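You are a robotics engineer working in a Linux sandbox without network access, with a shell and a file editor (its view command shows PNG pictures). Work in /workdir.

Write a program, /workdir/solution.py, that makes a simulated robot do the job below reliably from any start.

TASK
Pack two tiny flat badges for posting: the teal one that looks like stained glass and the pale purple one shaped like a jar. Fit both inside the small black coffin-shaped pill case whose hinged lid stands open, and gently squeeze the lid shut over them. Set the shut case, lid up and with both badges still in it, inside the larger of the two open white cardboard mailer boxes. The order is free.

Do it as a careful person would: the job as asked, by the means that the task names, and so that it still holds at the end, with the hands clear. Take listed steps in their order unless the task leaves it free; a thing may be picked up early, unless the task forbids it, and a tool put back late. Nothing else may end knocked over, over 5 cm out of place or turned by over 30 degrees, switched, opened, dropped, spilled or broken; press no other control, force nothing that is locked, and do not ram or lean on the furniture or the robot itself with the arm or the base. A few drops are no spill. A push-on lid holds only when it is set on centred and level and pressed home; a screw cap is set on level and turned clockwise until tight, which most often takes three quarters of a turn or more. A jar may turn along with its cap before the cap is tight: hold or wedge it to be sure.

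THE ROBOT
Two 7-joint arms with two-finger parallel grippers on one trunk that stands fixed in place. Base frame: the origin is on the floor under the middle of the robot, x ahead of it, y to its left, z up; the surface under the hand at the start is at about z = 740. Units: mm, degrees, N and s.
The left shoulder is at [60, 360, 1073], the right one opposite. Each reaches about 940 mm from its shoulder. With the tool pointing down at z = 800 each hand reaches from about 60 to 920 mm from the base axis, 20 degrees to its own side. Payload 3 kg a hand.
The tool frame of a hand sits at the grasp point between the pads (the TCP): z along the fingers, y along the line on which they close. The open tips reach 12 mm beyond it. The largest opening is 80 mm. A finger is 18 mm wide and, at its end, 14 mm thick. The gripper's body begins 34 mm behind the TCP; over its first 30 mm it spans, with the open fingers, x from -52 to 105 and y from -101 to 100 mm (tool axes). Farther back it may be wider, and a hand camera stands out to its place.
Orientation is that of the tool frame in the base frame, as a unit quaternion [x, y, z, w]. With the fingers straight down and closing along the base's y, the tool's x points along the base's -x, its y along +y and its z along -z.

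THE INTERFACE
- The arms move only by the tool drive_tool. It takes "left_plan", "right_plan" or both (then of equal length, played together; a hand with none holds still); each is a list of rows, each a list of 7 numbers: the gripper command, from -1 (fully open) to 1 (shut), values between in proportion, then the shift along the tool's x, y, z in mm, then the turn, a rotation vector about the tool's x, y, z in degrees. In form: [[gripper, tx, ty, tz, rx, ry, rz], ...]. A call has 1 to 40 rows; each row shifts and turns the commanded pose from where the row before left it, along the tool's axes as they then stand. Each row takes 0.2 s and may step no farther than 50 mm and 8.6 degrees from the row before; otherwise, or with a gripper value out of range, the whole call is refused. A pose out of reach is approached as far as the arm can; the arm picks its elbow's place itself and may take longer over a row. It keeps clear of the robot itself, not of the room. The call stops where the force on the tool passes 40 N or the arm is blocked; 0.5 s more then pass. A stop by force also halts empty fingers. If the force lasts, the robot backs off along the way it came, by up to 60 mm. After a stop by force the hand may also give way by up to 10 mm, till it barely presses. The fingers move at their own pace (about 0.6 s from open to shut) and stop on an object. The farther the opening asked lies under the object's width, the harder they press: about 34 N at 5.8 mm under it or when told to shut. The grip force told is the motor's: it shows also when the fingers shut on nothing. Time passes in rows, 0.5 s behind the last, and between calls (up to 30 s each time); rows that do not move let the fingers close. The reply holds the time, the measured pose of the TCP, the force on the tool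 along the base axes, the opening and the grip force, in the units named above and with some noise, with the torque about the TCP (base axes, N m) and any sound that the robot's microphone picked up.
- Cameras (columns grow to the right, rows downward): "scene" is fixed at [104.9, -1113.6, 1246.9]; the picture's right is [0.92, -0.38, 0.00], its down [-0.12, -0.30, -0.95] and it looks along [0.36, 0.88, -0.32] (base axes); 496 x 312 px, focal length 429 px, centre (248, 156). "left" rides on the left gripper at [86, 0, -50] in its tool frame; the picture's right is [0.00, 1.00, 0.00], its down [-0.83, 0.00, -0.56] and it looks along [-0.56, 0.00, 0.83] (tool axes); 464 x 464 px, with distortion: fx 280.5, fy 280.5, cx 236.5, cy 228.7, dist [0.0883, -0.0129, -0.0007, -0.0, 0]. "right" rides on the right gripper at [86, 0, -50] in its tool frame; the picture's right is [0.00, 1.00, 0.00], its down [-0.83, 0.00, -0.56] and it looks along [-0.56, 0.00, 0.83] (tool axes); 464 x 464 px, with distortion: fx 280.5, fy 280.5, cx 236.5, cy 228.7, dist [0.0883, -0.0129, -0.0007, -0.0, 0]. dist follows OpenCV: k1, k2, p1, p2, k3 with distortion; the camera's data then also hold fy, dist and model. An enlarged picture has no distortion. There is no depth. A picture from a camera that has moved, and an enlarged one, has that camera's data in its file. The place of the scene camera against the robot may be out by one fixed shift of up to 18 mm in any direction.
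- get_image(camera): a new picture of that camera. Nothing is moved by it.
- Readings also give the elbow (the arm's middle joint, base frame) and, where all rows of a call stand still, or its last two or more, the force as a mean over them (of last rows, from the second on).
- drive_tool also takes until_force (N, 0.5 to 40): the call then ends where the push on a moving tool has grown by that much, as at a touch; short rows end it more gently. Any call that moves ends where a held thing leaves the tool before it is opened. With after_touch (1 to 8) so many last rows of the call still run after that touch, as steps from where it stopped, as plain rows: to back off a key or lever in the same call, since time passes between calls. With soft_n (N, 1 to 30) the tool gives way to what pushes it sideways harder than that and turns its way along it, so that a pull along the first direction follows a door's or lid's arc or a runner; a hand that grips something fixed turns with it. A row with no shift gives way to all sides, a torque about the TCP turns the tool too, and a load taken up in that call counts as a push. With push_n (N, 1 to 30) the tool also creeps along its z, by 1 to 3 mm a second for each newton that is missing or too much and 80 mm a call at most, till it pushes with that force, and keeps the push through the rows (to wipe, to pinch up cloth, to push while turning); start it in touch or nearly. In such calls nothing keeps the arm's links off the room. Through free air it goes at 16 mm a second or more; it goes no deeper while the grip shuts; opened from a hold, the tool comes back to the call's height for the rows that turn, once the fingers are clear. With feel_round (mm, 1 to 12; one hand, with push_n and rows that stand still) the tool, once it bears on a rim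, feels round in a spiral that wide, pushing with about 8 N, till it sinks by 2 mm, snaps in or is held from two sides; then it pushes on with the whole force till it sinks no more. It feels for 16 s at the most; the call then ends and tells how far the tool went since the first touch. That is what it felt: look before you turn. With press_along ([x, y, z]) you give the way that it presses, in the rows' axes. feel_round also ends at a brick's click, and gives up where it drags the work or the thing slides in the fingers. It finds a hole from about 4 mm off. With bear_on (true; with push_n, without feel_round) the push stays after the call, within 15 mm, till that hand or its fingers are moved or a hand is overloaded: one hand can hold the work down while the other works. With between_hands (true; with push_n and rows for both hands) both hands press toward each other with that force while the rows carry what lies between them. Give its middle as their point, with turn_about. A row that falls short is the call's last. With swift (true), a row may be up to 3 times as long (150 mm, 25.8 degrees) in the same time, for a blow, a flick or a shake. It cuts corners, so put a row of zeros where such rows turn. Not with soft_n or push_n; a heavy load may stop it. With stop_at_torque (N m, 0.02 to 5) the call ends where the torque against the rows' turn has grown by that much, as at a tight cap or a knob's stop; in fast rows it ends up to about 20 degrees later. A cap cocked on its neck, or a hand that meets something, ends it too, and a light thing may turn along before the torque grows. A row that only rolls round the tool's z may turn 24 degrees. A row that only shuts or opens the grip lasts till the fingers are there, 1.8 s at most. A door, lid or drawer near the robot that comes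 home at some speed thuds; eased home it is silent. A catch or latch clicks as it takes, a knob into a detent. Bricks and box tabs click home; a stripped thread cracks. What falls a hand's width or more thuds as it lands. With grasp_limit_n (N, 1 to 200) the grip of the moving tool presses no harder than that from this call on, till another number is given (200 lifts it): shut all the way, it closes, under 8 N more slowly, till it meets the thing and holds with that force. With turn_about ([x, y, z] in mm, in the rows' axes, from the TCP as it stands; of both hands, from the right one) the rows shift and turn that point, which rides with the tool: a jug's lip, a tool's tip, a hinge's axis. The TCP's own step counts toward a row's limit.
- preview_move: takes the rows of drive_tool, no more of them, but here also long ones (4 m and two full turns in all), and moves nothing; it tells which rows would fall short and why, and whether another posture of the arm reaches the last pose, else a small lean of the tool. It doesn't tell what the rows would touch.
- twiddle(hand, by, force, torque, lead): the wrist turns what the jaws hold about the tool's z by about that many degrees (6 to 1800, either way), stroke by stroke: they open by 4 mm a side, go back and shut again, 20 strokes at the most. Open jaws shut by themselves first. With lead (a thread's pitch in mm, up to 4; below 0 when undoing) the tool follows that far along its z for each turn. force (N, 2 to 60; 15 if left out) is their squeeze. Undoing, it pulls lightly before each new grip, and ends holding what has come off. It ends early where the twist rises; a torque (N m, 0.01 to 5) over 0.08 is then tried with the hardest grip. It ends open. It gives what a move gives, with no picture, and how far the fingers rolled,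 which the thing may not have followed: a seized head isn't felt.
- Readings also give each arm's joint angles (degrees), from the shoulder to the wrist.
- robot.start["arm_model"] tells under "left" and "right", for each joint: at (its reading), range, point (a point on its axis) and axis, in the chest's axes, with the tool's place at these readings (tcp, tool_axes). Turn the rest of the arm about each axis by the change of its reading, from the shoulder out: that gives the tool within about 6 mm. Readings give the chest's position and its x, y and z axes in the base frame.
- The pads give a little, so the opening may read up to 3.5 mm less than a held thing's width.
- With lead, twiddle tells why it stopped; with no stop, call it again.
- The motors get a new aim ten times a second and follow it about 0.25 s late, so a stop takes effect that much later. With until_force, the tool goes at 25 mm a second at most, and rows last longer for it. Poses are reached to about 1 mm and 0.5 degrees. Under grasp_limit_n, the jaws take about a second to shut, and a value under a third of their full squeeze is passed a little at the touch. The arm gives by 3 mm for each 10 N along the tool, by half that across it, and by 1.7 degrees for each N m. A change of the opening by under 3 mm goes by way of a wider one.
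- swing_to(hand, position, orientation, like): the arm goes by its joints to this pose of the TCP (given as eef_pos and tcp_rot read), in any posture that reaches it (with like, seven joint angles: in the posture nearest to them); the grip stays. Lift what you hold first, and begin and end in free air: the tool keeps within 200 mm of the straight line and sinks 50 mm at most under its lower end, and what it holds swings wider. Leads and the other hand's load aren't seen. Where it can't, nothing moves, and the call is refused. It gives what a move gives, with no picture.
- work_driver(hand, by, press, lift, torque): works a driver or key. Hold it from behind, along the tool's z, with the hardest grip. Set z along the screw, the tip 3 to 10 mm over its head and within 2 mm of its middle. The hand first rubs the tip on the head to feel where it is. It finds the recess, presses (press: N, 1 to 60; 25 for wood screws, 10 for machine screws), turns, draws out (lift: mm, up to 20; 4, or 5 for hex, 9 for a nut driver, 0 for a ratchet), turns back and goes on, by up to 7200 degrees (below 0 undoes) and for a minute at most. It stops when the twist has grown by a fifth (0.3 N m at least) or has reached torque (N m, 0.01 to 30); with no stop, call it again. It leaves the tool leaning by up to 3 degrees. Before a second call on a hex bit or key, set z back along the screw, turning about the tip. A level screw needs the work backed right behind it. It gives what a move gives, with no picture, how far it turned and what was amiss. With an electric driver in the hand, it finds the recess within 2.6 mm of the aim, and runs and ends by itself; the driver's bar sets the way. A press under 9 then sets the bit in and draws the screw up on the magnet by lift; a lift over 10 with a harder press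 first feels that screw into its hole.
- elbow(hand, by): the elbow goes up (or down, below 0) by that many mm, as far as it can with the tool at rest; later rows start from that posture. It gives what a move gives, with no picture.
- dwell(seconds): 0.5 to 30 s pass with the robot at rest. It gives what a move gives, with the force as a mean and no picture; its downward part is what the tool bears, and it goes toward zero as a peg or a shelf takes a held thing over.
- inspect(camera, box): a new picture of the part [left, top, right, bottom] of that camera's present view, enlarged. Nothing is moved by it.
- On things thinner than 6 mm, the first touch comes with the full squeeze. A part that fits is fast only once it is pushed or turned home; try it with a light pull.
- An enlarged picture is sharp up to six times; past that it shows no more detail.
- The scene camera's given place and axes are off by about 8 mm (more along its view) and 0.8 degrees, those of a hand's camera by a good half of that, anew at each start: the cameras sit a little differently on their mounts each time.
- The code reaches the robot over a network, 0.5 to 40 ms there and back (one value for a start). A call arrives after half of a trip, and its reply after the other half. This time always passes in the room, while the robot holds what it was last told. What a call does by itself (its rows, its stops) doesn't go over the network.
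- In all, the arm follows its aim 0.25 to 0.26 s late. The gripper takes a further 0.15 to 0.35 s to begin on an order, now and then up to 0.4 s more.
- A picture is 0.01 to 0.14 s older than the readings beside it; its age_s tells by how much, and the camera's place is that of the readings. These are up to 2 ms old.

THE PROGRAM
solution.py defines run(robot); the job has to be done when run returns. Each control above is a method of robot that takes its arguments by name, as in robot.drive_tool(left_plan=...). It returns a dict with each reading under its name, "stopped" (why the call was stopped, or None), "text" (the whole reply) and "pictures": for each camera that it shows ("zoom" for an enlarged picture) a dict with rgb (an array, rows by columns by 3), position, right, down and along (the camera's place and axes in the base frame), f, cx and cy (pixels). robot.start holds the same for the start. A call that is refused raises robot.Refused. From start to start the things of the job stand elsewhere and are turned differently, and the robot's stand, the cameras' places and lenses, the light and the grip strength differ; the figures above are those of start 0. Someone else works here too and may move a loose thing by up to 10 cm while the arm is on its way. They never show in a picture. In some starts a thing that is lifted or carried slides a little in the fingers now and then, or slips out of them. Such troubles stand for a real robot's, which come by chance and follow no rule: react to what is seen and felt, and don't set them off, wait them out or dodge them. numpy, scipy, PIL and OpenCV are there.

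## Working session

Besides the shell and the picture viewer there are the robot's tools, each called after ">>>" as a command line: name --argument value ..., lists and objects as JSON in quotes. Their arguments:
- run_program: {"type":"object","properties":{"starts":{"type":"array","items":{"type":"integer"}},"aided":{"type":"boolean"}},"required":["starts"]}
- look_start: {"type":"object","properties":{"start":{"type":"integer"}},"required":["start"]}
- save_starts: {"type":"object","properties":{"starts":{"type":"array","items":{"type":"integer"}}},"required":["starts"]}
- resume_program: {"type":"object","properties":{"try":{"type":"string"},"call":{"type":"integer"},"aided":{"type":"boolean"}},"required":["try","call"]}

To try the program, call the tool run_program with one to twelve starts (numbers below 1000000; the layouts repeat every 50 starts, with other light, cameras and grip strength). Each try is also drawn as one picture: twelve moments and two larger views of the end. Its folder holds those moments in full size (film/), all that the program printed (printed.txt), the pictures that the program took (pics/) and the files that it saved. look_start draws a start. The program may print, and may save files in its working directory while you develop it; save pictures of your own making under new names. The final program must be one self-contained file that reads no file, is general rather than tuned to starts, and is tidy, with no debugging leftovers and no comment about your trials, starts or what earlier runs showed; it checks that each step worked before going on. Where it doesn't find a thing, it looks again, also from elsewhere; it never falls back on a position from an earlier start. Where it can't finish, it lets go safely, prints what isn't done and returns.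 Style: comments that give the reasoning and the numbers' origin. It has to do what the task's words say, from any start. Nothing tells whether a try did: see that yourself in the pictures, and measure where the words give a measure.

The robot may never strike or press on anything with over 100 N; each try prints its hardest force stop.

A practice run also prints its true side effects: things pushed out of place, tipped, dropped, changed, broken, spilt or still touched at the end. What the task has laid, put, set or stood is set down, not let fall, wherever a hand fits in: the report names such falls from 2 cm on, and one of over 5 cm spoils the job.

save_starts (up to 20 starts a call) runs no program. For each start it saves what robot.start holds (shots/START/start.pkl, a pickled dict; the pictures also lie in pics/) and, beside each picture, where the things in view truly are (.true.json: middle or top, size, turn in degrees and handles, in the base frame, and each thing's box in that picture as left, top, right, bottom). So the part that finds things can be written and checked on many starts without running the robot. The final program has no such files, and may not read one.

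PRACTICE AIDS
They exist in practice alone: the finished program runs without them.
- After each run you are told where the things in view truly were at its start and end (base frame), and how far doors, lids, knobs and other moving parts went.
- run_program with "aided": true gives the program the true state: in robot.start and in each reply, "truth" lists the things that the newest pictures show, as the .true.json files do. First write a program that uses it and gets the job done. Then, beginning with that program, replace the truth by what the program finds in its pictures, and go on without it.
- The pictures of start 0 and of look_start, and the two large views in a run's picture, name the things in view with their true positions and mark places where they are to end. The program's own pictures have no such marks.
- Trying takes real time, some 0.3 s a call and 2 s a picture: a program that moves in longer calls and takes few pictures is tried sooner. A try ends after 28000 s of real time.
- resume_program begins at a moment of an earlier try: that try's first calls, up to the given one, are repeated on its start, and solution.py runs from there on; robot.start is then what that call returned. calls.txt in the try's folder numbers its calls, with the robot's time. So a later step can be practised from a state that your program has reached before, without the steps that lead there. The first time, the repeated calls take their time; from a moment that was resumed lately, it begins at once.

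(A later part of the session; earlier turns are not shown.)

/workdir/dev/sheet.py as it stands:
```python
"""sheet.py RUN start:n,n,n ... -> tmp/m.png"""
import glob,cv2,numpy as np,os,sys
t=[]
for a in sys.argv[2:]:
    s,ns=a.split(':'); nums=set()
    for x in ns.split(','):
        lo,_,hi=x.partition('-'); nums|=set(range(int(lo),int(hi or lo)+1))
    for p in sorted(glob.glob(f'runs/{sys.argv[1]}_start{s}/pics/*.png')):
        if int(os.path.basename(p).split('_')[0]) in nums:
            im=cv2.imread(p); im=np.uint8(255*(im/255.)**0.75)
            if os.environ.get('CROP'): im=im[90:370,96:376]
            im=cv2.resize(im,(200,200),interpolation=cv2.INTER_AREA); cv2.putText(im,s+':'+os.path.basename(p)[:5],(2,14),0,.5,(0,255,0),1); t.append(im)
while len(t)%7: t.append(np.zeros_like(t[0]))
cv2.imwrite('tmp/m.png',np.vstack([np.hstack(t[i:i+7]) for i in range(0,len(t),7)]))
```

```bash
cd /workdir && python3 dev/ver.py 045; for s in 413 417 418; do ls runs/045_start$s/pics/*.png | xargs -n1 basename | awk -F_ '$1>58{printf "%s%s ",$1,substr($2,1,1)}'; echo; done; tail -22 runs/045_start417/calls.txt | cut -c1-100
```

```text
064r 066r 076r 080r 082r 092r 096r 098r 105r 109r 111r 118r 125l 129l 132l 139r 141r 148r 152r 154r 161r 168l 170l 183l 190r 192r 203r 205r 213r 
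063l 065l 075l 083r 085r 095r 099r 101r 105r 108r 112r 115r 118r 125r 129r 131r 138r 145l 149l 152l 159r 161r 168r 171r 174r 180r 187l 189l 202l 209r 211r 231r 233r 240r 
064r 066r 074r 079r 081r 089r 097l 100l 104l 111r 113r 120r 124r 126r 137r 141r 143r 150r 158l 161l 165l 170l 172l 174l 177l 179l 181l 183l 185l 187l 189l 193r 195r 197r 199r 201r 203r 205r 208r 210r 212r 214r 220r 226r 230r 232r 238r 245l 247l 259l 265r 268r 277r 280r 287r 
189 338.1 s drive_tool
190 341.4 s drive_tool
191 342.3 s drive_tool
192 343.6 s swing_to
193 352.2 s drive_tool
194 354.1 s drive_tool
195 355.2 s drive_tool
196 356.2 s drive_tool
197 356.3 s get_image
198 359.1 s drive_tool
199 359.1 s get_image
200 361.1 s drive_tool
201 363.9 s drive_tool
202 368.1 s drive_tool
203 370.2 s drive_tool
204 371.7 s drive_tool
205 373.4 s drive_tool
206 373.5 s get_image
207 378.4 s drive_tool
208 380.1 s drive_tool
209 381.4 s drive_tool
210 382.3 s drive_tool
```

View /workdir/tmp/ver.png

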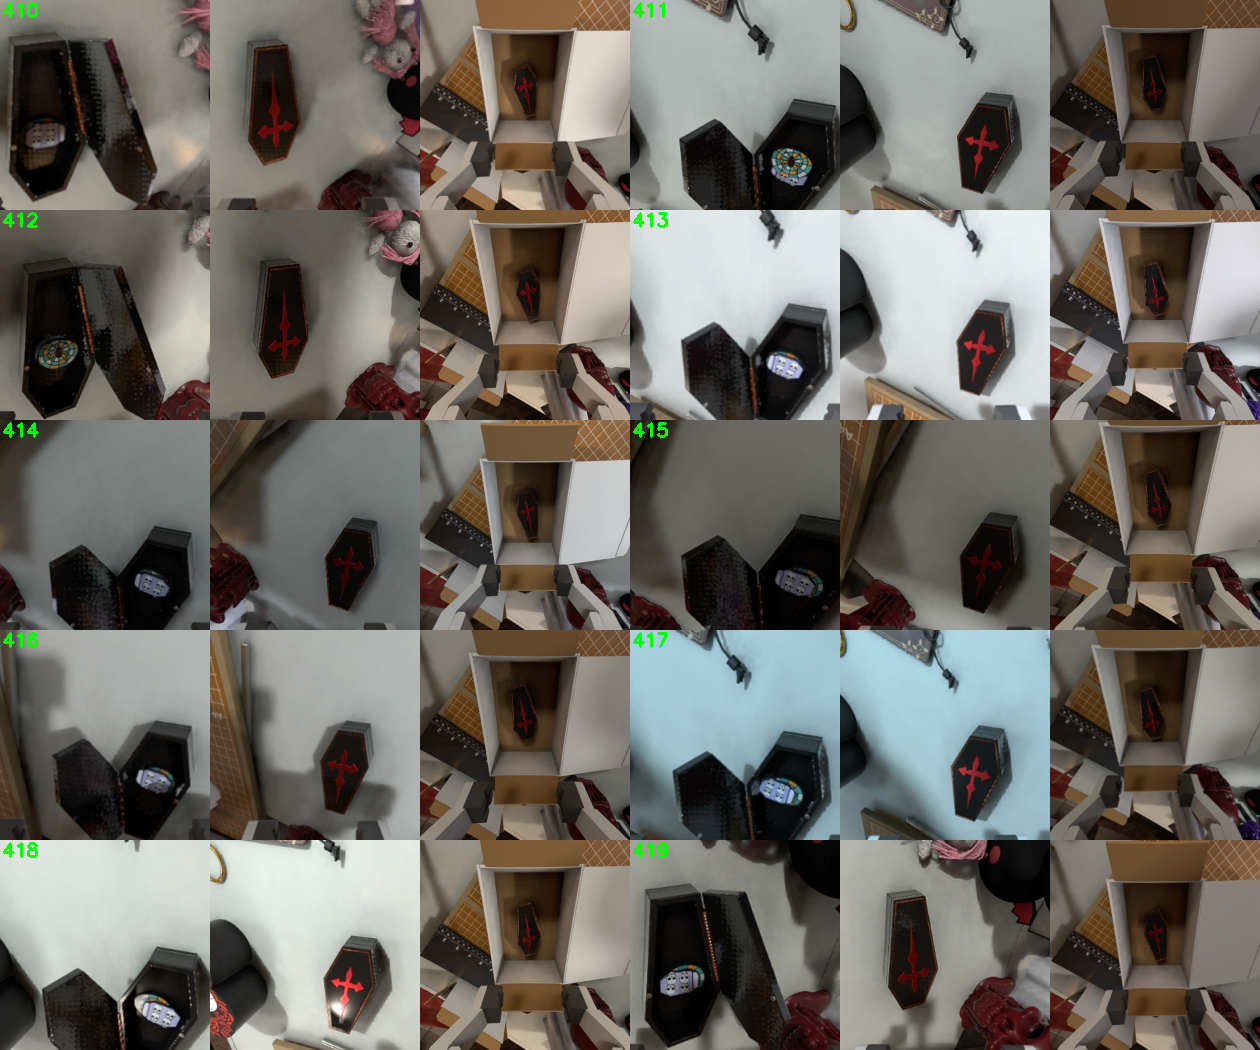

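```bash
cd /workdir && ls runs/045_start410/pics/*.png | xargs -n1 basename | awk -F_ '$1>58{printf "%s%s ",$1,substr($2,1,1)}'; CROP=1 python3 dev/sheet.py 045 410:118-150 413:118,125 417:138,145 418:89,97
```

```text
063r 065r 073l 076l 080l 088r 090r 100r 103r 105r 113r 116r 119r 126r 129r 132r 139r 142r 144r 151r 155r 157r 169r 173r 175r 185r 187r 195r 
```

View /workdir/tmp/m.png

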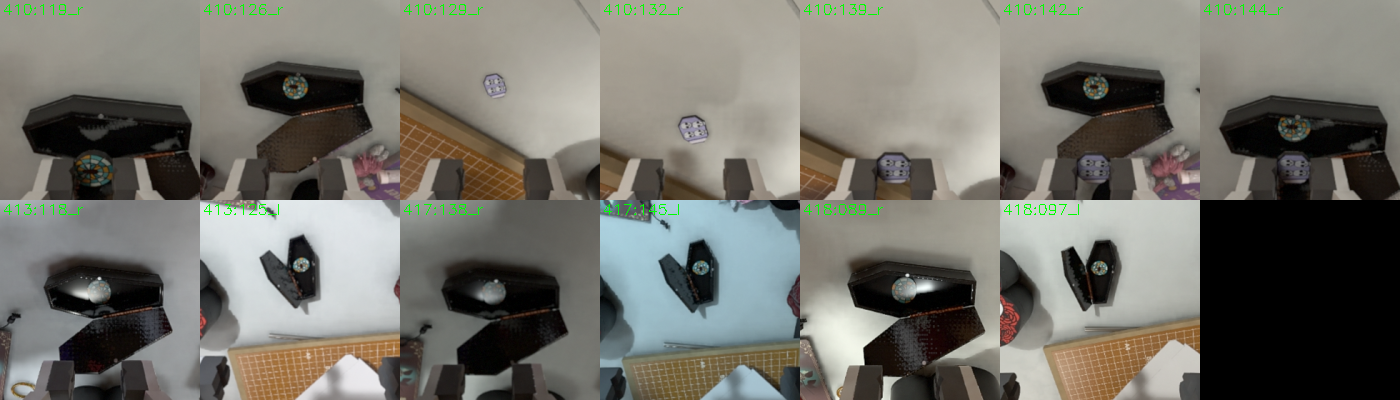

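>>> run_program --starts '[420,421,422,423,424,425,426,427,428,429]'

```text
start 420: the program ran to its end; ended at 308 s after 174 calls; force stops 0; side effects: none; picture: runs/046_start420/film.png
truly, at the start (base frame, mm): stained glass badge middle [472.0, -408.0, 741.0], turned 55.0 degrees; hinged pill case middle [630.0, 86.0, 748.0], turned 11.0 degrees; skull jar badge middle [454.0, -123.0, 741.0], turned 74.0 degrees; pill case lid middle [600.0, 79.0, 772.0], turned to 115.0 degrees (shut 0.0, open 115.0); large white mailer box top [750.0, -160.0, 762.0], turned -132.0 degrees; right dust flap of the large white mailer box middle [687.0, -227.0, 844.0], turned to 125.0 degrees (shut 0.0, open 200.0); small coffin box lid middle [685.0, -389.0, 772.0], turned -90.0 degrees; small coffin box middle [685.0, -389.0, 755.0], turned -90.0 degrees; postage stamp badge middle [550.0, -450.0, 741.0], turned -90.0 degrees; tuck of the brown mailer box middle [845.0, -334.0, 884.0], turned to 78.0 degrees (shut 0.0, open 90.0); right dust flap of the brown mailer box middle [778.0, -396.0, 810.0], turned to 96.0 degrees (shut 0.0, open 200.0); heart box lid middle [420.0, 81.0, 786.0], turned -90.0 degrees; lid of the large white mailer box middle [672.0, -90.0, 817.0], turned to 192.4 degrees (shut 0.0, open 205.0); bookmark middle [485.0, 223.0, 745.0], turned -90.0 degrees; pen button middle [529.0, 247.0, 746.0], slid to -0.0 (shut 0.0, open 5.0); power key of the postal scale middle [664.0, -495.0, 759.0], slid to -0.0 (shut 0.0, open 2.0)
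truly, at the end (base frame, mm): hinged pill case middle [753.0, -163.0, 770.0], turned -28.0 degrees; pill case lid middle [753.0, -161.0, 781.0], turned to -0.0 degrees (shut 0.0, open 115.0); coffin box lid middle [459.0, 398.0, 782.0], turned -90.0 degrees; printed zip pouch middle [454.0, 556.0, 756.0], its own corners [[398.0, 641.0, 753.0], [370.0, 480.0, 754.0], [548.0, 451.0, 759.0], [557.0, 683.0, 757.0]], 97% lying open; coffin box middle [459.0, 398.0, 759.0], turned -90.0 degrees; cat keychain middle [451.0, -548.0, 742.0], turned -90.0 degrees; key ring middle [505.0, -556.0, 742.0], turned to 0.0 degrees (shut -80.0, open 80.0); ghost earrings on card middle [435.0, 343.0, 747.0], turned -90.0 degrees; oval ghost plaque middle [470.0, -750.0, 742.0], turned -90.0 degrees; rag doll charm middle [542.0, 353.0, 747.0], turned -90.0 degrees; potion bottle ornament middle [597.0, 428.0, 748.0], turned -90.0 degrees; sticky note pack middle [460.0, 296.0, 744.0], turned -90.0 degrees; skeleton sock middle [467.0, 669.0, 747.0], its own corners [[399.0, 698.0, 741.0], [344.0, 567.0, 738.0], [628.0, 652.0, 747.0], [641.0, 720.0, 742.0]], 100% lying open; skeleton hand on backing card middle [613.0, 565.0, 743.0], turned -90.0 degrees; zombie charm middle [536.0, 314.0, 741.0], turned -90.0 degrees; postage stamp badge middle [550.0, -450.0, 741.0], turned -90.0 degrees
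truly, parts that move: pill case lid turns from 0 (shut) to 115 (open) degrees: 115 at the start, 0 to 115 on the way, -0 at the end; right dust flap of the large white mailer box turns from 0 (shut) to 200 (open) degrees: 125 at the start, 125 to 125 on the way, 125 at the end; tuck of the brown mailer box turns from 0 (shut) to 90 (open) degrees: 78 at the start, 78 to 78 on the way, 78 at the end; right dust flap of the brown mailer box turns from 0 (shut) to 200 (open) degrees: 96 at the start, 96 to 96 on the way, 96 at the end; lid of the large white mailer box turns from 0 (shut) to 205 (open) degrees: 192.4 at the start, 192.4 to 192.6 on the way, 192.6 at the end; pen button slides from 0 (shut) to 5 (open) mm: -0 at the start, -0 to -0 on the way, -0 at the end; power key of the postal scale slides from 0 (shut) to 2 (open) mm: -0 at the start, -0 to -0 on the way, -0 at the end; key ring turns from -80 (shut) to 80 (open) degrees: 0 at the start, 0 to 0 on the way, 0 at the end
Done.

start 421: the program ran to its end; ended at 271 s after 157 calls; force stops 0; side effects: none; picture: runs/046_start421/film.png
truly, at the start (base frame, mm): stained glass badge middle [389.0, -111.0, 741.0], turned 75.0 degrees; hinged pill case middle [545.0, 153.0, 748.0], turned -19.0 degrees; pill case lid middle [515.0, 162.0, 772.0], turned to 115.0 degrees (shut 0.0, open 115.0); large white mailer box top [750.0, -111.0, 762.0], turned -132.0 degrees; right dust flap of the large white mailer box middle [687.0, -177.0, 844.0], turned to 125.0 degrees (shut 0.0, open 200.0); spider pen middle [456.0, 302.0, 747.0], turned -95.0 degrees; heart box lid middle [420.0, 131.0, 786.0], turned -90.0 degrees; feather page marker middle [451.0, 287.0, 743.0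], turned -90.0 degrees; feather page marker middle [452.0, 284.0, 742.0], turned -90.0 degrees; feather page marker middle [454.0, 279.0, 741.0], turned -90.0 degrees; key ring middle [448.0, 240.0, 742.0], turned to -0.1 degrees (shut -80.0, open 80.0); bookmark middle [485.0, 273.0, 745.0], turned -90.0 degrees; tuck of the brown mailer box middle [845.0, -284.0, 884.0], turned to 78.0 degrees (shut 0.0, open 90.0); sticky note pack middle [460.0, 346.0, 744.0], turned -90.0 degrees; web heart keychain middle [392.0, 227.0, 742.0], turned -90.0 degrees; pen button middle [529.0, 297.0, 746.0], slid to -0.0 (shut 0.0, open 5.0)
truly, at the end (base frame, mm): hinged pill case middle [752.0, -118.0, 770.0], turned -25.0 degrees; pill case lid middle [751.0, -116.0, 781.0], turned to -0.0 degrees (shut 0.0, open 115.0); coffin box lid middle [459.0, 448.0, 782.0], turned -90.0 degrees; coffin box middle [459.0, 448.0, 759.0], turned -90.0 degrees; ghost earrings on card middle [435.0, 393.0, 747.0], turned -90.0 degrees; oval ghost plaque middle [470.0, -700.0, 742.0], turned -90.0 degrees; cat keychain middle [451.0, -498.0, 742.0], turned -90.0 degrees; rag doll charm middle [542.0, 403.0, 747.0], turned -90.0 degrees; sticky note pack middle [460.0, 346.0, 744.0], turned -90.0 degrees; key ring middle [504.0, -506.0, 742.0], turned to 0.0 degrees (shut -80.0, open 80.0); zombie charm middle [537.0, 364.0, 741.0], turned -90.0 degrees; skull charm middle [521.0, 334.0, 743.0], turned -90.0 degrees; spider pen middle [456.0, 302.0, 747.0], turned -95.0 degrees; feather page marker middle [451.0, 287.0, 743.0], turned -90.0 degrees; feather page marker middle [452.0, 284.0, 742.0], turned -90.0 degrees; feather page marker middle [454.0, 279.0, 741.0], turned -90.0 degrees
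truly, parts that move: pill case lid turns from 0 (shut) to 115 (open) degrees: 115 at the start, 0 to 115 on the way, -0 at the end; right dust flap of the large white mailer box turns from 0 (shut) to 200 (open) degrees: 125 at the start, 125 to 125 on the way, 125 at the end; key ring turns from -80 (shut) to 80 (open) degrees: -0.1 at the start, -0.1 to 0 on the way, 0 at the end; tuck of the brown mailer box turns from 0 (shut) to 90 (open) degrees: 78 at the start, 78 to 78 on the way, 78 at the end; pen button slides from 0 (shut) to 5 (open) mm: -0 at the start, -0 to -0 on the way, -0 at the end; skeleton leg turns from -45 (shut) to 45 (open) degrees: -15 at the start, -15 to -15 on the way, -15 at the end; tuck of the large white mailer box turns from 0 (shut) to 90 (open) degrees: 86 at the start, 86 to 86 on the way, 86 at the end; lid of the large white mailer box turns from 0 (shut) to 205 (open) degrees: 192.4 at the start, 192.4 to 192.4 on the way, 192.4 at the end
Done.

start 422: the program ran to its end; ended at 306 s after 181 calls; force stops 1, the hardest at 40 N; side effects: none; picture: runs/046_start422/film.png
truly, at the start (base frame, mm): stained glass badge middle [437.0, -8.0, 741.0], turned -162.0 degrees; hinged pill case middle [567.0, 91.0, 748.0], turned -111.0 degrees; skull jar badge middle [436.0, -157.0, 741.0], turned 50.0 degrees; pill case lid middle [578.0, 120.0, 772.0], turned to 115.0 degrees (shut 0.0, open 115.0); large white mailer box top [750.0, -160.0, 762.0], turned -132.0 degrees; right dust flap of the large white mailer box middle [687.0, -227.0, 844.0], turned to 125.0 degrees (shut 0.0, open 200.0); lid of the large white mailer box middle [672.0, -90.0, 817.0], turned to 192.4 degrees (shut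 0.0, open 205.0); tuck of the large white mailer box middle [628.0, -49.0, 806.0], turned to 86.0 degrees (shut 0.0, open 90.0); left dust flap of the large white mailer box middle [804.0, -98.0, 848.0], turned to 96.0 degrees (shut 0.0, open 200.0); large white mailer box middle [750.0, -160.0, 794.0], turned -132.0 degrees; gridded measuring board middle [714.0, -134.0, 752.0], turned -85.0 degrees; tuck of the brown mailer box middle [845.0, -334.0, 884.0], turned to 78.0 degrees (shut 0.0, open 90.0); plush bat middle [727.0, 236.0, 793.0]; steel rod middle [599.0, -2.0, 744.0], turned -90.0 degrees; jointed skeleton toy middle [651.0, 375.0, 774.0], turned -90.0 degrees; sealed tube of pins middle [635.0, 267.0, 756.0], turned -65.0 degrees
truly, at the end (base frame, mm): hinged pill case middle [753.0, -150.0, 770.0], turned 153.0 degrees; skull jar badge middle [753.0, -156.0, 766.0], turned -16.0 degrees; pill case lid middle [754.0, -152.0, 781.0], turned to -0.0 degrees (shut 0.0, open 115.0); coffin box lid middle [459.0, 398.0, 782.0], turned -90.0 degrees; printed zip pouch middle [454.0, 556.0, 756.0], its own corners [[398.0, 641.0, 753.0], [370.0, 480.0, 754.0], [548.0, 451.0, 759.0], [557.0, 683.0, 757.0]], 97% lying open; coffin box middle [459.0, 398.0, 759.0], turned -90.0 degrees; cat keychain middle [451.0, -548.0, 742.0], turned -90.0 degrees; key ring middle [505.0, -556.0, 742.0], turned to 0.0 degrees (shut -80.0, open 80.0); ghost earrings on card middle [435.0, 343.0, 747.0], turned -90.0 degrees; oval ghost plaque middle [470.0, -750.0, 742.0], turned -90.0 degrees; rag doll charm middle [542.0, 353.0, 747.0], turned -90.0 degrees; potion bottle ornament middle [597.0, 428.0, 748.0], turned -90.0 degrees; potion bottle ornament middle [602.0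, 444.0, 744.0], turned -90.0 degrees; sticky note pack middle [460.0, 296.0, 744.0], turned -90.0 degrees; skeleton leg middle [588.0, 361.0, 754.0], turned to -15.0 degrees (shut -45.0, open 45.0); skeleton sock middle [467.0, 669.0, 747.0], its own corners [[399.0, 698.0, 741.0], [344.0, 567.0, 738.0], [628.0, 652.0, 747.0], [641.0, 720.0, 742.0]], 100% lying open
truly, parts that move: pill case lid turns from 0 (shut) to 115 (open) degrees: 115 at the start, -0 to 115 on the way, -0 at the end; right dust flap of the large white mailer box turns from 0 (shut) to 200 (open) degrees: 125 at the start, 125 to 125 on the way, 125 at the end; lid of the large white mailer box turns from 0 (shut) to 205 (open) degrees: 192.4 at the start, 192.4 to 192.5 on the way, 192.5 at the end; tuck of the large white mailer box turns from 0 (shut) to 90 (open) degrees: 86 at the start, 86 to 86 on the way, 86 at the end; left dust flap of the large white mailer box turns from 0 (shut) to 200 (open) degrees: 96 at the start, 96 to 96 on the way, 96 at the end; tuck of the brown mailer box turns from 0 (shut) to 90 (open) degrees: 78 at the start, 78 to 78 on the way, 78 at the end; skeleton leg turns from -45 (shut) to 45 (open) degrees: 9.3 at the start, 9.3 to 9.3 on the way, 9.3 at the end; skeleton arm turns from -45 (shut) to 45 (open) degrees: 0.8 at the start, 0.8 to 0.8 on the way, 0.8 at the end
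Done.

start 423: the program ran to its end; ended at 278 s after 159 calls; force stops 0; side effects: none; picture: runs/046_start423/film.png
truly, at the start (base frame, mm): stained glass badge middle [413.0, -250.0, 741.0], turned 12.0 degrees; hinged pill case middle [637.0, 132.0, 748.0], turned 80.0 degrees; skull jar badge middle [437.0, -52.0, 741.0], turned 122.0 degrees; pill case lid middle [632.0, 101.0, 772.0], turned to 115.0 degrees (shut 0.0, open 115.0); large white mailer box top [800.0, -161.0, 762.0], turned -132.0 degrees; heart box lid middle [470.0, 81.0, 786.0], turned -90.0 degrees; bookmark middle [535.0, 223.0, 745.0], turned -90.0 degrees; pen button middle [579.0, 247.0, 746.0], slid to -0.0 (shut 0.0, open 5.0); spider pen middle [506.0, 252.0, 747.0], turned -95.0 degrees; key ring middle [498.0, 190.0, 742.0], turned to -0.1 degrees (shut -80.0, open 80.0); feather page marker middle [501.0, 237.0, 743.0], turned -90.0 degrees; feather page marker middle [504.0, 229.0, 741.0], turned -90.0 degrees; feather page marker middle [502.0, 234.0, 742.0], turned -90.0 degrees; skull charm middle [571.0, 284.0, 743.0], turned -90.0 degrees; sticky note pack middle [510.0, 296.0, 744.0], turned -90.0 degrees; web heart keychain middle [442.0, 177.0, 742.0], turned -90.0 degrees
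truly, at the end (base frame, mm): hinged pill case middle [810.0, -154.0, 770.0], turned -29.0 degrees; pill case lid middle [810.0, -152.0, 781.0], turned to -0.0 degrees (shut 0.0, open 115.0); cat keychain middle [501.0, -548.0, 742.0], turned -90.0 degrees; ghost earrings on card middle [485.0, 343.0, 747.0], turned -90.0 degrees; key ring middle [554.0, -556.0, 742.0], turned to 0.0 degrees (shut -80.0, open 80.0); oval ghost plaque middle [520.0, -750.0, 742.0], turned -90.0 degrees; sticky note pack middle [510.0, 296.0, 744.0], turned -90.0 degrees; rag doll charm middle [592.0, 353.0, 747.0], turned -90.0 degrees; skeleton leg middle [638.0, 361.0, 754.0], turned to -15.0 degrees (shut -45.0, open 45.0); zombie charm middle [587.0, 314.0, 741.0], turned -90.0 degrees; spider pen middle [506.0, 252.0, 747.0], turned -95.0 degrees; skull charm middle [571.0, 284.0, 743.0], turned -90.0 degrees; postage stamp badge middle [600.0, -450.0, 741.0], turned -90.0 degrees; feather page marker middle [501.0, 237.0, 743.0], turned -90.0 degrees; skeleton leg middle [642.0, 336.0, 753.0], turned to 9.3 degrees (shut -45.0, open 45.0); postal scale tare button middle [714.0, -605.0, 759.0], slid to -0.0 (shut 0.0, open 2.0)
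truly, parts that move: pill case lid turns from 0 (shut) to 115 (open) degrees: 115 at the start, 0 to 115 on the way, -0 at the end; pen button slides from 0 (shut) to 5 (open) mm: -0 at the start, -0 to -0 on the way, -0 at the end; key ring turns from -80 (shut) to 80 (open) degrees: -0.1 at the start, -0.1 to 0 on the way, 0 at the end; tuck of the large white mailer box turns from 0 (shut) to 90 (open) degrees: 86 at the start, 86 to 86 on the way, 86 at the end; key ring turns from -80 (shut) to 80 (open) degrees: 0 at the start, 0 to 0 on the way, 0 at the end; lid of the large white mailer box turns from 0 (shut) to 205 (open) degrees: 192.4 at the start, 192.4 to 192.7 on the way, 192.7 at the end; key ring turns from -80 (shut) to 80 (open) degrees: -0.1 at the start, -0.1 to -0.1 on the way, -0.1 at the end; right dust flap of the large white mailer box turns from 0 (shut) to 200 (open) degrees: 125 at the start, 125 to 125 on the way, 125 at the end
Done.

start 424: the program ran to its end; ended at 343 s after 193 calls; force stops 0; side effects: none; picture: runs/046_start424/film.png
truly, at the start (base frame, mm): hinged pill case middle [607.0, 124.0, 748.0], turned 76.0 degrees; skull jar badge middle [545.0, 75.0, 741.0], turned -85.0 degrees; pill case lid middle [600.0, 93.0, 772.0], turned to 115.0 degrees (shut 0.0, open 115.0); large white mailer box top [750.0, -160.0, 762.0], turned -132.0 degrees; right dust flap of the large white mailer box middle [687.0, -227.0, 844.0], turned to 125.0 degrees (shut 0.0, open 200.0); jointed skeleton toy middle [651.0, 375.0, 774.0], turned -90.0 degrees; plush bat middle [727.0, 236.0, 793.0]; skeleton leg middle [592.0, 336.0, 753.0], turned to 9.3 degrees (shut -45.0, open 45.0); sealed tube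 of pins middle [635.0, 267.0, 756.0], turned -65.0 degrees; skeleton leg middle [588.0, 361.0, 754.0], turned to -15.0 degrees (shut -45.0, open 45.0); skeleton arm middle [650.0, 325.0, 753.0], turned to 0.8 degrees (shut -45.0, open 45.0); skeleton arm middle [647.0, 401.0, 756.0], turned to 0.0 degrees (shut -45.0, open 45.0); wrapped planner middle [667.0, 327.0, 746.0], turned -90.0 degrees; rag doll charm middle [542.0, 353.0, 747.0], turned -90.0 degrees; zombie charm middle [536.0, 314.0, 741.0], turned -90.0 degrees; string doll middle [658.0, 235.0, 752.0], turned -90.0 degrees
truly, at the end (base frame, mm): stained glass badge middle [759.0, -151.0, 766.0], turned 140.0 degrees; hinged pill case middle [754.0, -161.0, 770.0], turned -25.0 degrees; skull jar badge middle [762.0, -151.0, 769.0], turned 166.0 degrees; pill case lid middle [754.0, -159.0, 781.0], turned to -0.0 degrees (shut 0.0, open 115.0); coffin box lid middle [459.0, 398.0, 782.0], turned -90.0 degrees; coffin box middle [459.0, 398.0, 759.0], turned -90.0 degrees; cat keychain middle [451.0, -548.0, 742.0], turned -90.0 degrees; key ring middle [505.0, -556.0, 742.0], turned to 0.0 degrees (shut -80.0, open 80.0); ghost earrings on card middle [435.0, 343.0, 747.0], turned -90.0 degrees; oval ghost plaque middle [470.0, -750.0, 742.0], turned -90.0 degrees; rag doll charm middle [542.0, 353.0, 747.0], turned -90.0 degrees; potion bottle ornament middle [597.0, 428.0, 748.0], turned -90.0 degrees; potion bottle ornament middle [602.0, 444.0, 744.0], turned -90.0 degrees; sticky note pack middle [460.0, 296.0, 744.0], turned -90.0 degrees; skeleton leg middle [588.0, 361.0, 754.0], turned to -15.0 degrees (shut -45.0, open 45.0); potion bottle ornament middle [635.0, 432.0, 746.0], turned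 -90.0 degrees
truly, parts that move: pill case lid turns from 0 (shut) to 115 (open) degrees: 115 at the start, 0 to 115 on the way, -0 at the end; right dust flap of the large white mailer box turns from 0 (shut) to 200 (open) degrees: 125 at the start, 125 to 125 on the way, 125 at the end; skeleton leg turns from -45 (shut) to 45 (open) degrees: 9.3 at the start, 9.3 to 9.3 on the way, 9.3 at the end; skeleton leg turns from -45 (shut) to 45 (open) degrees: -15 at the start, -15 to -15 on the way, -15 at the end; skeleton arm turns from -45 (shut) to 45 (open) degrees: 0.8 at the start, 0.8 to 0.8 on the way, 0.8 at the end; skeleton arm turns from -45 (shut) to 45 (open) degrees: 0 at the start, 0 to 0 on the way, 0 at the end; skeleton leg turns from -45 (shut) to 45 (open) degrees: -15 at the start, -15 to 9.3 on the way, -15 at the end; key ring turns from -80 (shut) to 80 (open) degrees: -0.1 at the start, -0.1 to 0 on the way, 0 at the end
Done.

start 425: the program ran to its end; ended at 240 s after 137 calls; force stops 0; side effects: none; picture: runs/046_start425/film.png
truly, at the start (base frame, mm): stained glass badge middle [465.0, -393.0, 741.0], turned -132.0 degrees; hinged pill case middle [607.0, 129.0, 748.0], turned 129.0 degrees; pill case lid middle [627.0, 105.0, 772.0], turned to 115.0 degrees (shut 0.0, open 115.0); large white mailer box top [700.0, -160.0, 762.0], turned -132.0 degrees; plush bat middle [677.0, 236.0, 793.0]; right dust flap of the large white mailer box middle [637.0, -227.0, 844.0], turned to 125.0 degrees (shut 0.0, open 200.0); sealed tube of pins middle [585.0, 267.0, 756.0], turned -65.0 degrees; jointed skeleton toy middle [601.0, 375.0, 774.0], turned -90.0 degrees; skeleton arm middle [600.0, 325.0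, 753.0], turned to 0.8 degrees (shut -45.0, open 45.0); string doll middle [608.0, 235.0, 752.0], turned -90.0 degrees; wrapped planner middle [617.0, 327.0, 746.0], turned -90.0 degrees; skeleton leg middle [542.0, 336.0, 753.0], turned to 9.3 degrees (shut -45.0, open 45.0); skeleton leg middle [538.0, 361.0, 754.0], turned to -15.0 degrees (shut -45.0, open 45.0); skeleton arm middle [597.0, 401.0, 756.0], turned to 0.0 degrees (shut -45.0, open 45.0); rose skull figurine middle [776.0, 348.0, 792.0], turned -90.0 degrees; hooded figurine middle [753.0, 433.0, 814.0], turned -90.0 degrees
truly, at the end (base frame, mm): hinged pill case middle [704.0, -163.0, 770.0], turned -25.0 degrees; pill case lid middle [703.0, -161.0, 781.0], turned to -0.0 degrees (shut 0.0, open 115.0); coffin box lid middle [409.0, 398.0, 782.0], turned -90.0 degrees; printed zip pouch middle [404.0, 556.0, 756.0], its own corners [[348.0, 641.0, 753.0], [320.0, 480.0, 754.0], [498.0, 451.0, 759.0], [507.0, 683.0, 757.0]], 97% lying open; coffin box middle [409.0, 398.0, 759.0], turned -90.0 degrees; key ring middle [455.0, -556.0, 742.0], turned to 0.0 degrees (shut -80.0, open 80.0); cat keychain middle [401.0, -548.0, 742.0], turned -90.0 degrees; potion bottle ornament middle [547.0, 428.0, 748.0], turned -90.0 degrees; ghost earrings on card middle [385.0, 343.0, 747.0], turned -90.0 degrees; oval ghost plaque middle [420.0, -750.0, 742.0], turned -90.0 degrees; potion bottle ornament middle [552.0, 444.0, 744.0], turned -90.0 degrees; rag doll charm middle [492.0, 353.0, 747.0], turned -90.0 degrees; skeleton leg middle [538.0, 361.0, 754.0], turned to -15.0 degrees (shut -45.0, open 45.0); potion bottle ornament middle [585.0, 432.0, 746.0], turned -90.0 degrees; skeleton hand on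 backing card middle [563.0, 565.0, 743.0], turned -90.0 degrees; postal scale tare button middle [614.0, -605.0, 759.0], slid to -0.0 (shut 0.0, open 2.0)
truly, parts that move: pill case lid turns from 0 (shut) to 115 (open) degrees: 115 at the start, -0 to 115 on the way, -0 at the end; right dust flap of the large white mailer box turns from 0 (shut) to 200 (open) degrees: 125 at the start, 125 to 125 on the way, 125 at the end; skeleton arm turns from -45 (shut) to 45 (open) degrees: 0.8 at the start, 0.8 to 0.8 on the way, 0.8 at the end; skeleton leg turns from -45 (shut) to 45 (open) degrees: 9.3 at the start, 9.3 to 9.3 on the way, 9.3 at the end; skeleton leg turns from -45 (shut) to 45 (open) degrees: -15 at the start, -15 to -15 on the way, -15 at the end; skeleton arm turns from -45 (shut) to 45 (open) degrees: 0 at the start, 0 to 0 on the way, 0 at the end; key ring turns from -80 (shut) to 80 (open) degrees: 0 at the start, -0.1 to 0 on the way, 0 at the end; skeleton leg turns from -45 (shut) to 45 (open) degrees: -15 at the start, -15 to 9.3 on the way, -15 at the end
Done.

start 426: the program ran to its end; ended at 254 s after 149 calls; force stops 0; side effects: none; picture: runs/046_start426/film.png
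truly, at the start (base frame, mm): hinged pill case middle [637.0, 113.0, 748.0], turned -176.0 degrees; skull jar badge middle [543.0, 117.0, 741.0], turned 2.0 degrees; pill case lid middle [668.0, 116.0, 772.0], turned to 115.0 degrees (shut 0.0, open 115.0); large white mailer box top [750.0, -160.0, 762.0], turned -132.0 degrees; jointed skeleton toy middle [651.0, 375.0, 774.0], turned -90.0 degrees; coffin box lid middle [459.0, 398.0, 782.0], turned -90.0 degrees; skeleton leg middle [588.0, 361.0, 754.0], turned to -15.0 degrees (shut -45.0, open 45.0); skeleton leg middle [592.0, 336.0, 753.0], turned to 9.3 degrees (shut -45.0, open 45.0); right dust flap of the large white mailer box middle [687.0, -227.0, 844.0], turned to 125.0 degrees (shut 0.0, open 200.0); rag doll charm middle [542.0, 353.0, 747.0], turned -90.0 degrees; skeleton arm middle [647.0, 401.0, 756.0], turned to 0.0 degrees (shut -45.0, open 45.0); skeleton arm middle [650.0, 325.0, 753.0], turned to 0.8 degrees (shut -45.0, open 45.0); potion bottle ornament middle [597.0, 428.0, 748.0], turned -90.0 degrees; zombie charm middle [536.0, 314.0, 741.0], turned -90.0 degrees; potion bottle ornament middle [635.0, 432.0, 746.0], turned -90.0 degrees; sealed tube of pins middle [635.0, 267.0, 756.0], turned -65.0 degrees
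truly, at the end (base frame, mm): hinged pill case middle [753.0, -152.0, 770.0], turned 155.0 degrees; skull jar badge middle [753.0, -154.0, 769.0], turned 165.0 degrees; pill case lid middle [753.0, -154.0, 781.0], turned to -0.0 degrees (shut 0.0, open 115.0); coffin box lid middle [459.0, 398.0, 782.0], turned -90.0 degrees; printed zip pouch middle [454.0, 556.0, 756.0], its own corners [[398.0, 641.0, 753.0], [370.0, 480.0, 754.0], [548.0, 451.0, 759.0], [557.0, 683.0, 757.0]], 97% lying open; coffin box middle [459.0, 398.0, 759.0], turned -90.0 degrees; cat keychain middle [451.0, -548.0, 742.0], turned -90.0 degrees; key ring middle [505.0, -556.0, 742.0], turned to 0.0 degrees (shut -80.0, open 80.0); ghost earrings on card middle [435.0, 343.0, 747.0], turned -90.0 degrees; oval ghost plaque middle [470.0, -750.0, 742.0], turned -90.0 degrees; rag doll charm middle [542.0, 353.0, 747.0], turned -90.0 degrees; potion bottle ornament middle [597.0, 428.0, 748.0], turned -90.0 degrees; potion bottle ornament middle [602.0, 444.0, 744.0], turned -90.0 degrees; sticky note pack middle [460.0, 296.0, 744.0], turned -90.0 degrees; skeleton leg middle [588.0, 361.0, 754.0], turned to -15.0 degrees (shut -45.0, open 45.0); potion bottle ornament middle [635.0, 432.0, 746.0], turned -90.0 degrees
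truly, parts that move: pill case lid turns from 0 (shut) to 115 (open) degrees: 115 at the start, -0 to 115 on the way, -0 at the end; skeleton leg turns from -45 (shut) to 45 (open) degrees: -15 at the start, -15 to -15 on the way, -15 at the end; skeleton leg turns from -45 (shut) to 45 (open) degrees: 9.3 at the start, 9.3 to 9.3 on the way, 9.3 at the end; right dust flap of the large white mailer box turns from 0 (shut) to 200 (open) degrees: 125 at the start, 125 to 125 on the way, 125 at the end; skeleton arm turns from -45 (shut) to 45 (open) degrees: 0 at the start, 0 to 0 on the way, 0 at the end; skeleton arm turns from -45 (shut) to 45 (open) degrees: 0.8 at the start, 0.8 to 0.8 on the way, 0.8 at the end; skeleton leg turns from -45 (shut) to 45 (open) degrees: -15 at the start, -15 to 9.3 on the way, -15 at the end; key ring turns from -80 (shut) to 80 (open) degrees: -0.1 at the start, -0.1 to 0 on the way, 0 at the end
Done.

start 427: the program ran to its end; ended at 293 s after 168 calls; force stops 0; side effects: none; picture: runs/046_start427/film.png
truly, at the start (base frame, mm): stained glass badge middle [448.0, -360.0, 741.0], turned -70.0 degrees; hinged pill case middle [607.0, 193.0, 748.0], turned -55.0 degrees; skull jar badge middle [369.0, -59.0, 741.0], turned 63.0 degrees; pill case lid middle [589.0, 218.0, 772.0], turned to 115.0 degrees (shut 0.0, open 115.0); large white mailer box top [700.0, -110.0, 762.0], turned -132.0 degrees; right dust flap of the large white mailer box middle [637.0, -177.0, 844.0], turned to 125.0 degrees (shut 0.0, open 200.0); lid of the large white mailer box middle [622.0, -40.0, 817.0], turned to 192.4 degrees (shut 0.0, open 205.0); tuck of the large white mailer box middle [578.0, 1.0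, 806.0], turned to 86.0 degrees (shut 0.0, open 90.0); left dust flap of the large white mailer box middle [754.0, -48.0, 848.0], turned to 96.0 degrees (shut 0.0, open 200.0); large white mailer box middle [700.0, -110.0, 794.0], turned -132.0 degrees; coffin box lid middle [409.0, 448.0, 782.0], turned -90.0 degrees; pen button middle [479.0, 297.0, 746.0], slid to -0.0 (shut 0.0, open 5.0); skull charm middle [471.0, 335.0, 743.0], turned -90.0 degrees; bookmark middle [435.0, 273.0, 745.0], turned -90.0 degrees; spider pen middle [406.0, 302.0, 747.0], turned -95.0 degrees; skeleton leg middle [542.0, 386.0, 753.0], turned to 9.3 degrees (shut -45.0, open 45.0)
truly, at the end (base frame, mm): hinged pill case middle [703.0, -113.0, 770.0], turned -27.0 degrees; skull jar badge middle [707.0, -108.0, 769.0], turned -19.0 degrees; pill case lid middle [703.0, -111.0, 781.0], turned to -0.0 degrees (shut 0.0, open 115.0); coffin box lid middle [409.0, 448.0, 782.0], turned -90.0 degrees; coffin box middle [409.0, 448.0, 759.0], turned -90.0 degrees; ghost earrings on card middle [385.0, 393.0, 747.0], turned -90.0 degrees; oval ghost plaque middle [420.0, -700.0, 742.0], turned -90.0 degrees; printed zip pouch middle [404.0, 606.0, 756.0], its own corners [[348.0, 691.0, 753.0], [320.0, 530.0, 754.0], [498.0, 501.0, 759.0], [507.0, 733.0, 757.0]], 97% lying open; rag doll charm middle [492.0, 403.0, 747.0], turned -90.0 degrees; skeleton leg middle [538.0, 411.0, 754.0], turned to -15.0 degrees (shut -45.0, open 45.0); potion bottle ornament middle [547.0, 478.0, 748.0], turned -90.0 degrees; key ring middle [455.0, -506.0, 742.0], turned to 0.0 degrees (shut -80.0, open 80.0); cat keychain middle [401.0, -498.0, 742.0], turned -90.0 degrees; potion bottle ornament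 middle [552.0, 494.0, 744.0], turned -90.0 degrees; sticky note pack middle [410.0, 346.0, 744.0], turned -90.0 degrees; skeleton leg middle [542.0, 386.0, 753.0], turned to 9.3 degrees (shut -45.0, open 45.0)
truly, parts that move: pill case lid turns from 0 (shut) to 115 (open) degrees: 115 at the start, -0 to 115 on the way, -0 at the end; right dust flap of the large white mailer box turns from 0 (shut) to 200 (open) degrees: 125 at the start, 125 to 125 on the way, 125 at the end; lid of the large white mailer box turns from 0 (shut) to 205 (open) degrees: 192.4 at the start, 192.4 to 192.5 on the way, 192.5 at the end; tuck of the large white mailer box turns from 0 (shut) to 90 (open) degrees: 86 at the start, 86 to 86 on the way, 86 at the end; left dust flap of the large white mailer box turns from 0 (shut) to 200 (open) degrees: 96 at the start, 96 to 96 on the way, 96 at the end; pen button slides from 0 (shut) to 5 (open) mm: -0 at the start, -0 to -0 on the way, -0 at the end; skeleton leg turns from -45 (shut) to 45 (open) degrees: 9.3 at the start, -15 to 9.3 on the way, -15 at the end; skeleton leg turns from -45 (shut) to 45 (open) degrees: 9.3 at the start, 9.3 to 9.3 on the way, 9.3 at the end
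Setback: the jar badge slipped out of the fingers.
Done.

start 428: the program ran to its end; ended at 287 s after 171 calls; force stops 0; side effects: none; picture: runs/046_start428/film.png
truly, at the start (base frame, mm): stained glass badge middle [416.0, -202.0, 741.0], turned -20.0 degrees; hinged pill case middle [566.0, 131.0, 748.0], turned -167.0 degrees; pill case lid middle [596.0, 139.0, 772.0], turned to 115.0 degrees (shut 0.0, open 115.0); large white mailer box top [750.0, -161.0, 762.0], turned -132.0 degrees; right dust flap of the large white mailer box middle [687.0, -227.0, 844.0], turned to 125.0 degrees (shut 0.0, open 200.0); lid of the large white mailer box middle [672.0, -90.0, 817.0], turned to 192.4 degrees (shut 0.0, open 205.0); tuck of the large white mailer box middle [628.0, -50.0, 806.0], turned to 86.0 degrees (shut 0.0, open 90.0); large white mailer box middle [750.0, -161.0, 794.0], turned -132.0 degrees; small coffin box lid middle [685.0, -389.0, 772.0], turned -90.0 degrees; plush bat middle [727.0, 236.0, 793.0]; sealed tube of pins middle [636.0, 267.0, 756.0], turned -65.0 degrees; pen button middle [529.0, 247.0, 746.0], slid to -0.0 (shut 0.0, open 5.0); string doll middle [658.0, 235.0, 752.0], turned -90.0 degrees; gridded measuring board middle [714.0, -135.0, 752.0], turned -85.0 degrees; small coffin box middle [685.0, -389.0, 755.0], turned -90.0 degrees; bookmark middle [485.0, 223.0, 745.0], turned -90.0 degrees
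truly, at the end (base frame, mm): hinged pill case middle [754.0, -165.0, 770.0], turned -24.0 degrees; skull jar badge middle [759.0, -156.0, 769.0], turned 164.0 degrees; pill case lid middle [754.0, -163.0, 781.0], turned to -0.0 degrees (shut 0.0, open 115.0); coffin box lid middle [459.0, 398.0, 782.0], turned -90.0 degrees; printed zip pouch middle [455.0, 556.0, 756.0], its own corners [[398.0, 641.0, 753.0], [370.0, 480.0, 754.0], [548.0, 451.0, 759.0], [557.0, 683.0, 757.0]], 97% lying open; coffin box middle [459.0, 398.0, 759.0], turned -90.0 degrees; cat keychain middle [451.0, -548.0, 742.0], turned -90.0 degrees; key ring middle [504.0, -556.0, 742.0], turned to 0.0 degrees (shut -80.0, open 80.0); ghost earrings on card middle [435.0, 343.0, 747.0], turned -90.0 degrees; oval ghost plaque middle [470.0, -750.0, 742.0], turned -90.0 degrees; rag doll charm middle [542.0, 353.0, 747.0], turned -90.0 degrees; potion bottle ornament middle [597.0, 428.0, 748.0], turned -90.0 degrees; potion bottle ornament middle [603.0, 444.0, 744.0], turned -90.0 degrees; sticky note pack middle [460.0, 296.0, 744.0], turned -90.0 degrees; skeleton leg middle [588.0, 361.0, 754.0], turned to -15.0 degrees (shut -45.0, open 45.0); skeleton sock middle [467.0, 669.0, 747.0], its own corners [[399.0, 697.0, 741.0], [344.0, 567.0, 738.0], [629.0, 652.0, 747.0], [641.0, 720.0, 742.0]], 100% lying open
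truly, parts that move: pill case lid turns from 0 (shut) to 115 (open) degrees: 115 at the start, -0 to 115 on the way, -0 at the end; right dust flap of the large white mailer box turns from 0 (shut) to 200 (open) degrees: 125 at the start, 125 to 125 on the way, 125 at the end; lid of the large white mailer box turns from 0 (shut) to 205 (open) degrees: 192.4 at the start, 192.4 to 192.5 on the way, 192.5 at the end; tuck of the large white mailer box turns from 0 (shut) to 90 (open) degrees: 86 at the start, 86 to 86 on the way, 86 at the end; pen button slides from 0 (shut) to 5 (open) mm: -0 at the start, -0 to -0 on the way, -0 at the end; skeleton leg turns from -45 (shut) to 45 (open) degrees: 9.3 at the start, 9.3 to 9.3 on the way, 9.3 at the end; skeleton arm turns from -45 (shut) to 45 (open) degrees: 0.8 at the start, 0.8 to 0.8 on the way, 0.8 at the end; skeleton leg turns from -45 (shut) to 45 (open) degrees: -15 at the start, -15 to -15 on the way, -15 at the end
Setback: the jar badge slipped out of the fingers.
Done.

start 429: the program ran to its end; ended at 299 s after 180 calls; force stops 0; side effects: none; picture: runs/046_start429/film.png
truly, at the start (base frame, mm): hinged pill case middle [612.0, 113.0, 748.0], turned -103.0 degrees; skull jar badge middle [511.0, 99.0, 741.0], turned -120.0 degrees; pill case lid middle [618.0, 144.0, 772.0], turned to 115.0 degrees (shut 0.0, open 115.0); large white mailer box top [700.0, -161.0, 762.0], turned -132.0 degrees; right dust flap of the large white mailer box middle [637.0, -227.0, 844.0], turned to 125.0 degrees (shut 0.0, open 200.0); lid of the large white mailer box middle [622.0, -90.0, 817.0], turned to 192.4 degrees (shut 0.0, open 205.0); plush bat middle [677.0, 236.0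, 793.0]; tuck of the large white mailer box middle [578.0, -50.0, 806.0], turned to 86.0 degrees (shut 0.0, open 90.0); jointed skeleton toy middle [601.0, 375.0, 774.0], turned -90.0 degrees; hooded figurine middle [753.0, 432.0, 814.0], turned -90.0 degrees; skeleton arm middle [600.0, 325.0, 753.0], turned to 0.8 degrees (shut -45.0, open 45.0); skeleton arm middle [597.0, 401.0, 756.0], turned to 0.0 degrees (shut -45.0, open 45.0); sealed tube of pins middle [586.0, 267.0, 756.0], turned -65.0 degrees; skeleton leg middle [542.0, 336.0, 753.0], turned to 9.3 degrees (shut -45.0, open 45.0); rose skull figurine middle [776.0, 347.0, 792.0], turned -90.0 degrees; skeleton leg middle [538.0, 361.0, 754.0], turned to -15.0 degrees (shut -45.0, open 45.0)
truly, at the end (base frame, mm): stained glass badge middle [705.0, -158.0, 766.0], turned 146.0 degrees; hinged pill case middle [703.0, -164.0, 770.0], turned -24.0 degrees; skull jar badge middle [705.0, -157.0, 769.0], turned -14.0 degrees; pill case lid middle [703.0, -162.0, 781.0], turned to -0.0 degrees (shut 0.0, open 115.0); coffin box lid middle [409.0, 398.0, 782.0], turned -90.0 degrees; printed zip pouch middle [405.0, 556.0, 756.0], its own corners [[348.0, 641.0, 753.0], [320.0, 480.0, 754.0], [498.0, 451.0, 759.0], [507.0, 683.0, 757.0]], 97% lying open; coffin box middle [409.0, 398.0, 759.0], turned -90.0 degrees; key ring middle [454.0, -556.0, 742.0], turned to 0.0 degrees (shut -80.0, open 80.0); cat keychain middle [401.0, -548.0, 742.0], turned -90.0 degrees; potion bottle ornament middle [547.0, 428.0, 748.0], turned -90.0 degrees; ghost earrings on card middle [385.0, 343.0, 747.0], turned -90.0 degrees; oval ghost plaque middle [420.0, -750.0, 742.0], turned -90.0 degrees; rag doll charm middle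 [492.0, 353.0, 747.0], turned -90.0 degrees; skeleton leg middle [538.0, 361.0, 754.0], turned to -15.0 degrees (shut -45.0, open 45.0); skeleton hand on backing card middle [563.0, 565.0, 743.0], turned -90.0 degrees; postal scale tare button middle [614.0, -605.0, 759.0], slid to -0.0 (shut 0.0, open 2.0)
truly, parts that move: pill case lid turns from 0 (shut) to 115 (open) degrees: 115 at the start, 0 to 115 on the way, -0 at the end; right dust flap of the large white mailer box turns from 0 (shut) to 200 (open) degrees: 125 at the start, 125 to 125 on the way, 125 at the end; lid of the large white mailer box turns from 0 (shut) to 205 (open) degrees: 192.4 at the start, 192.4 to 192.5 on the way, 192.5 at the end; tuck of the large white mailer box turns from 0 (shut) to 90 (open) degrees: 86 at the start, 86 to 86 on the way, 86 at the end; skeleton arm turns from -45 (shut) to 45 (open) degrees: 0.8 at the start, 0.8 to 0.8 on the way, 0.8 at the end; skeleton arm turns from -45 (shut) to 45 (open) degrees: 0 at the start, 0 to 0 on the way, 0 at the end; skeleton leg turns from -45 (shut) to 45 (open) degrees: 9.3 at the start, 9.3 to 9.3 on the way, 9.3 at the end; skeleton leg turns from -45 (shut) to 45 (open) degrees: -15 at the start, -15 to -15 on the way, -15 at the end
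Done.
```

```bash
cd /workdir && python3 dev/ver.py 046; cmp solution.py runs/046_start429/solution.py && cmp solution.py runs/045_start410/solution.py && echo same file
```

```text
same file
```

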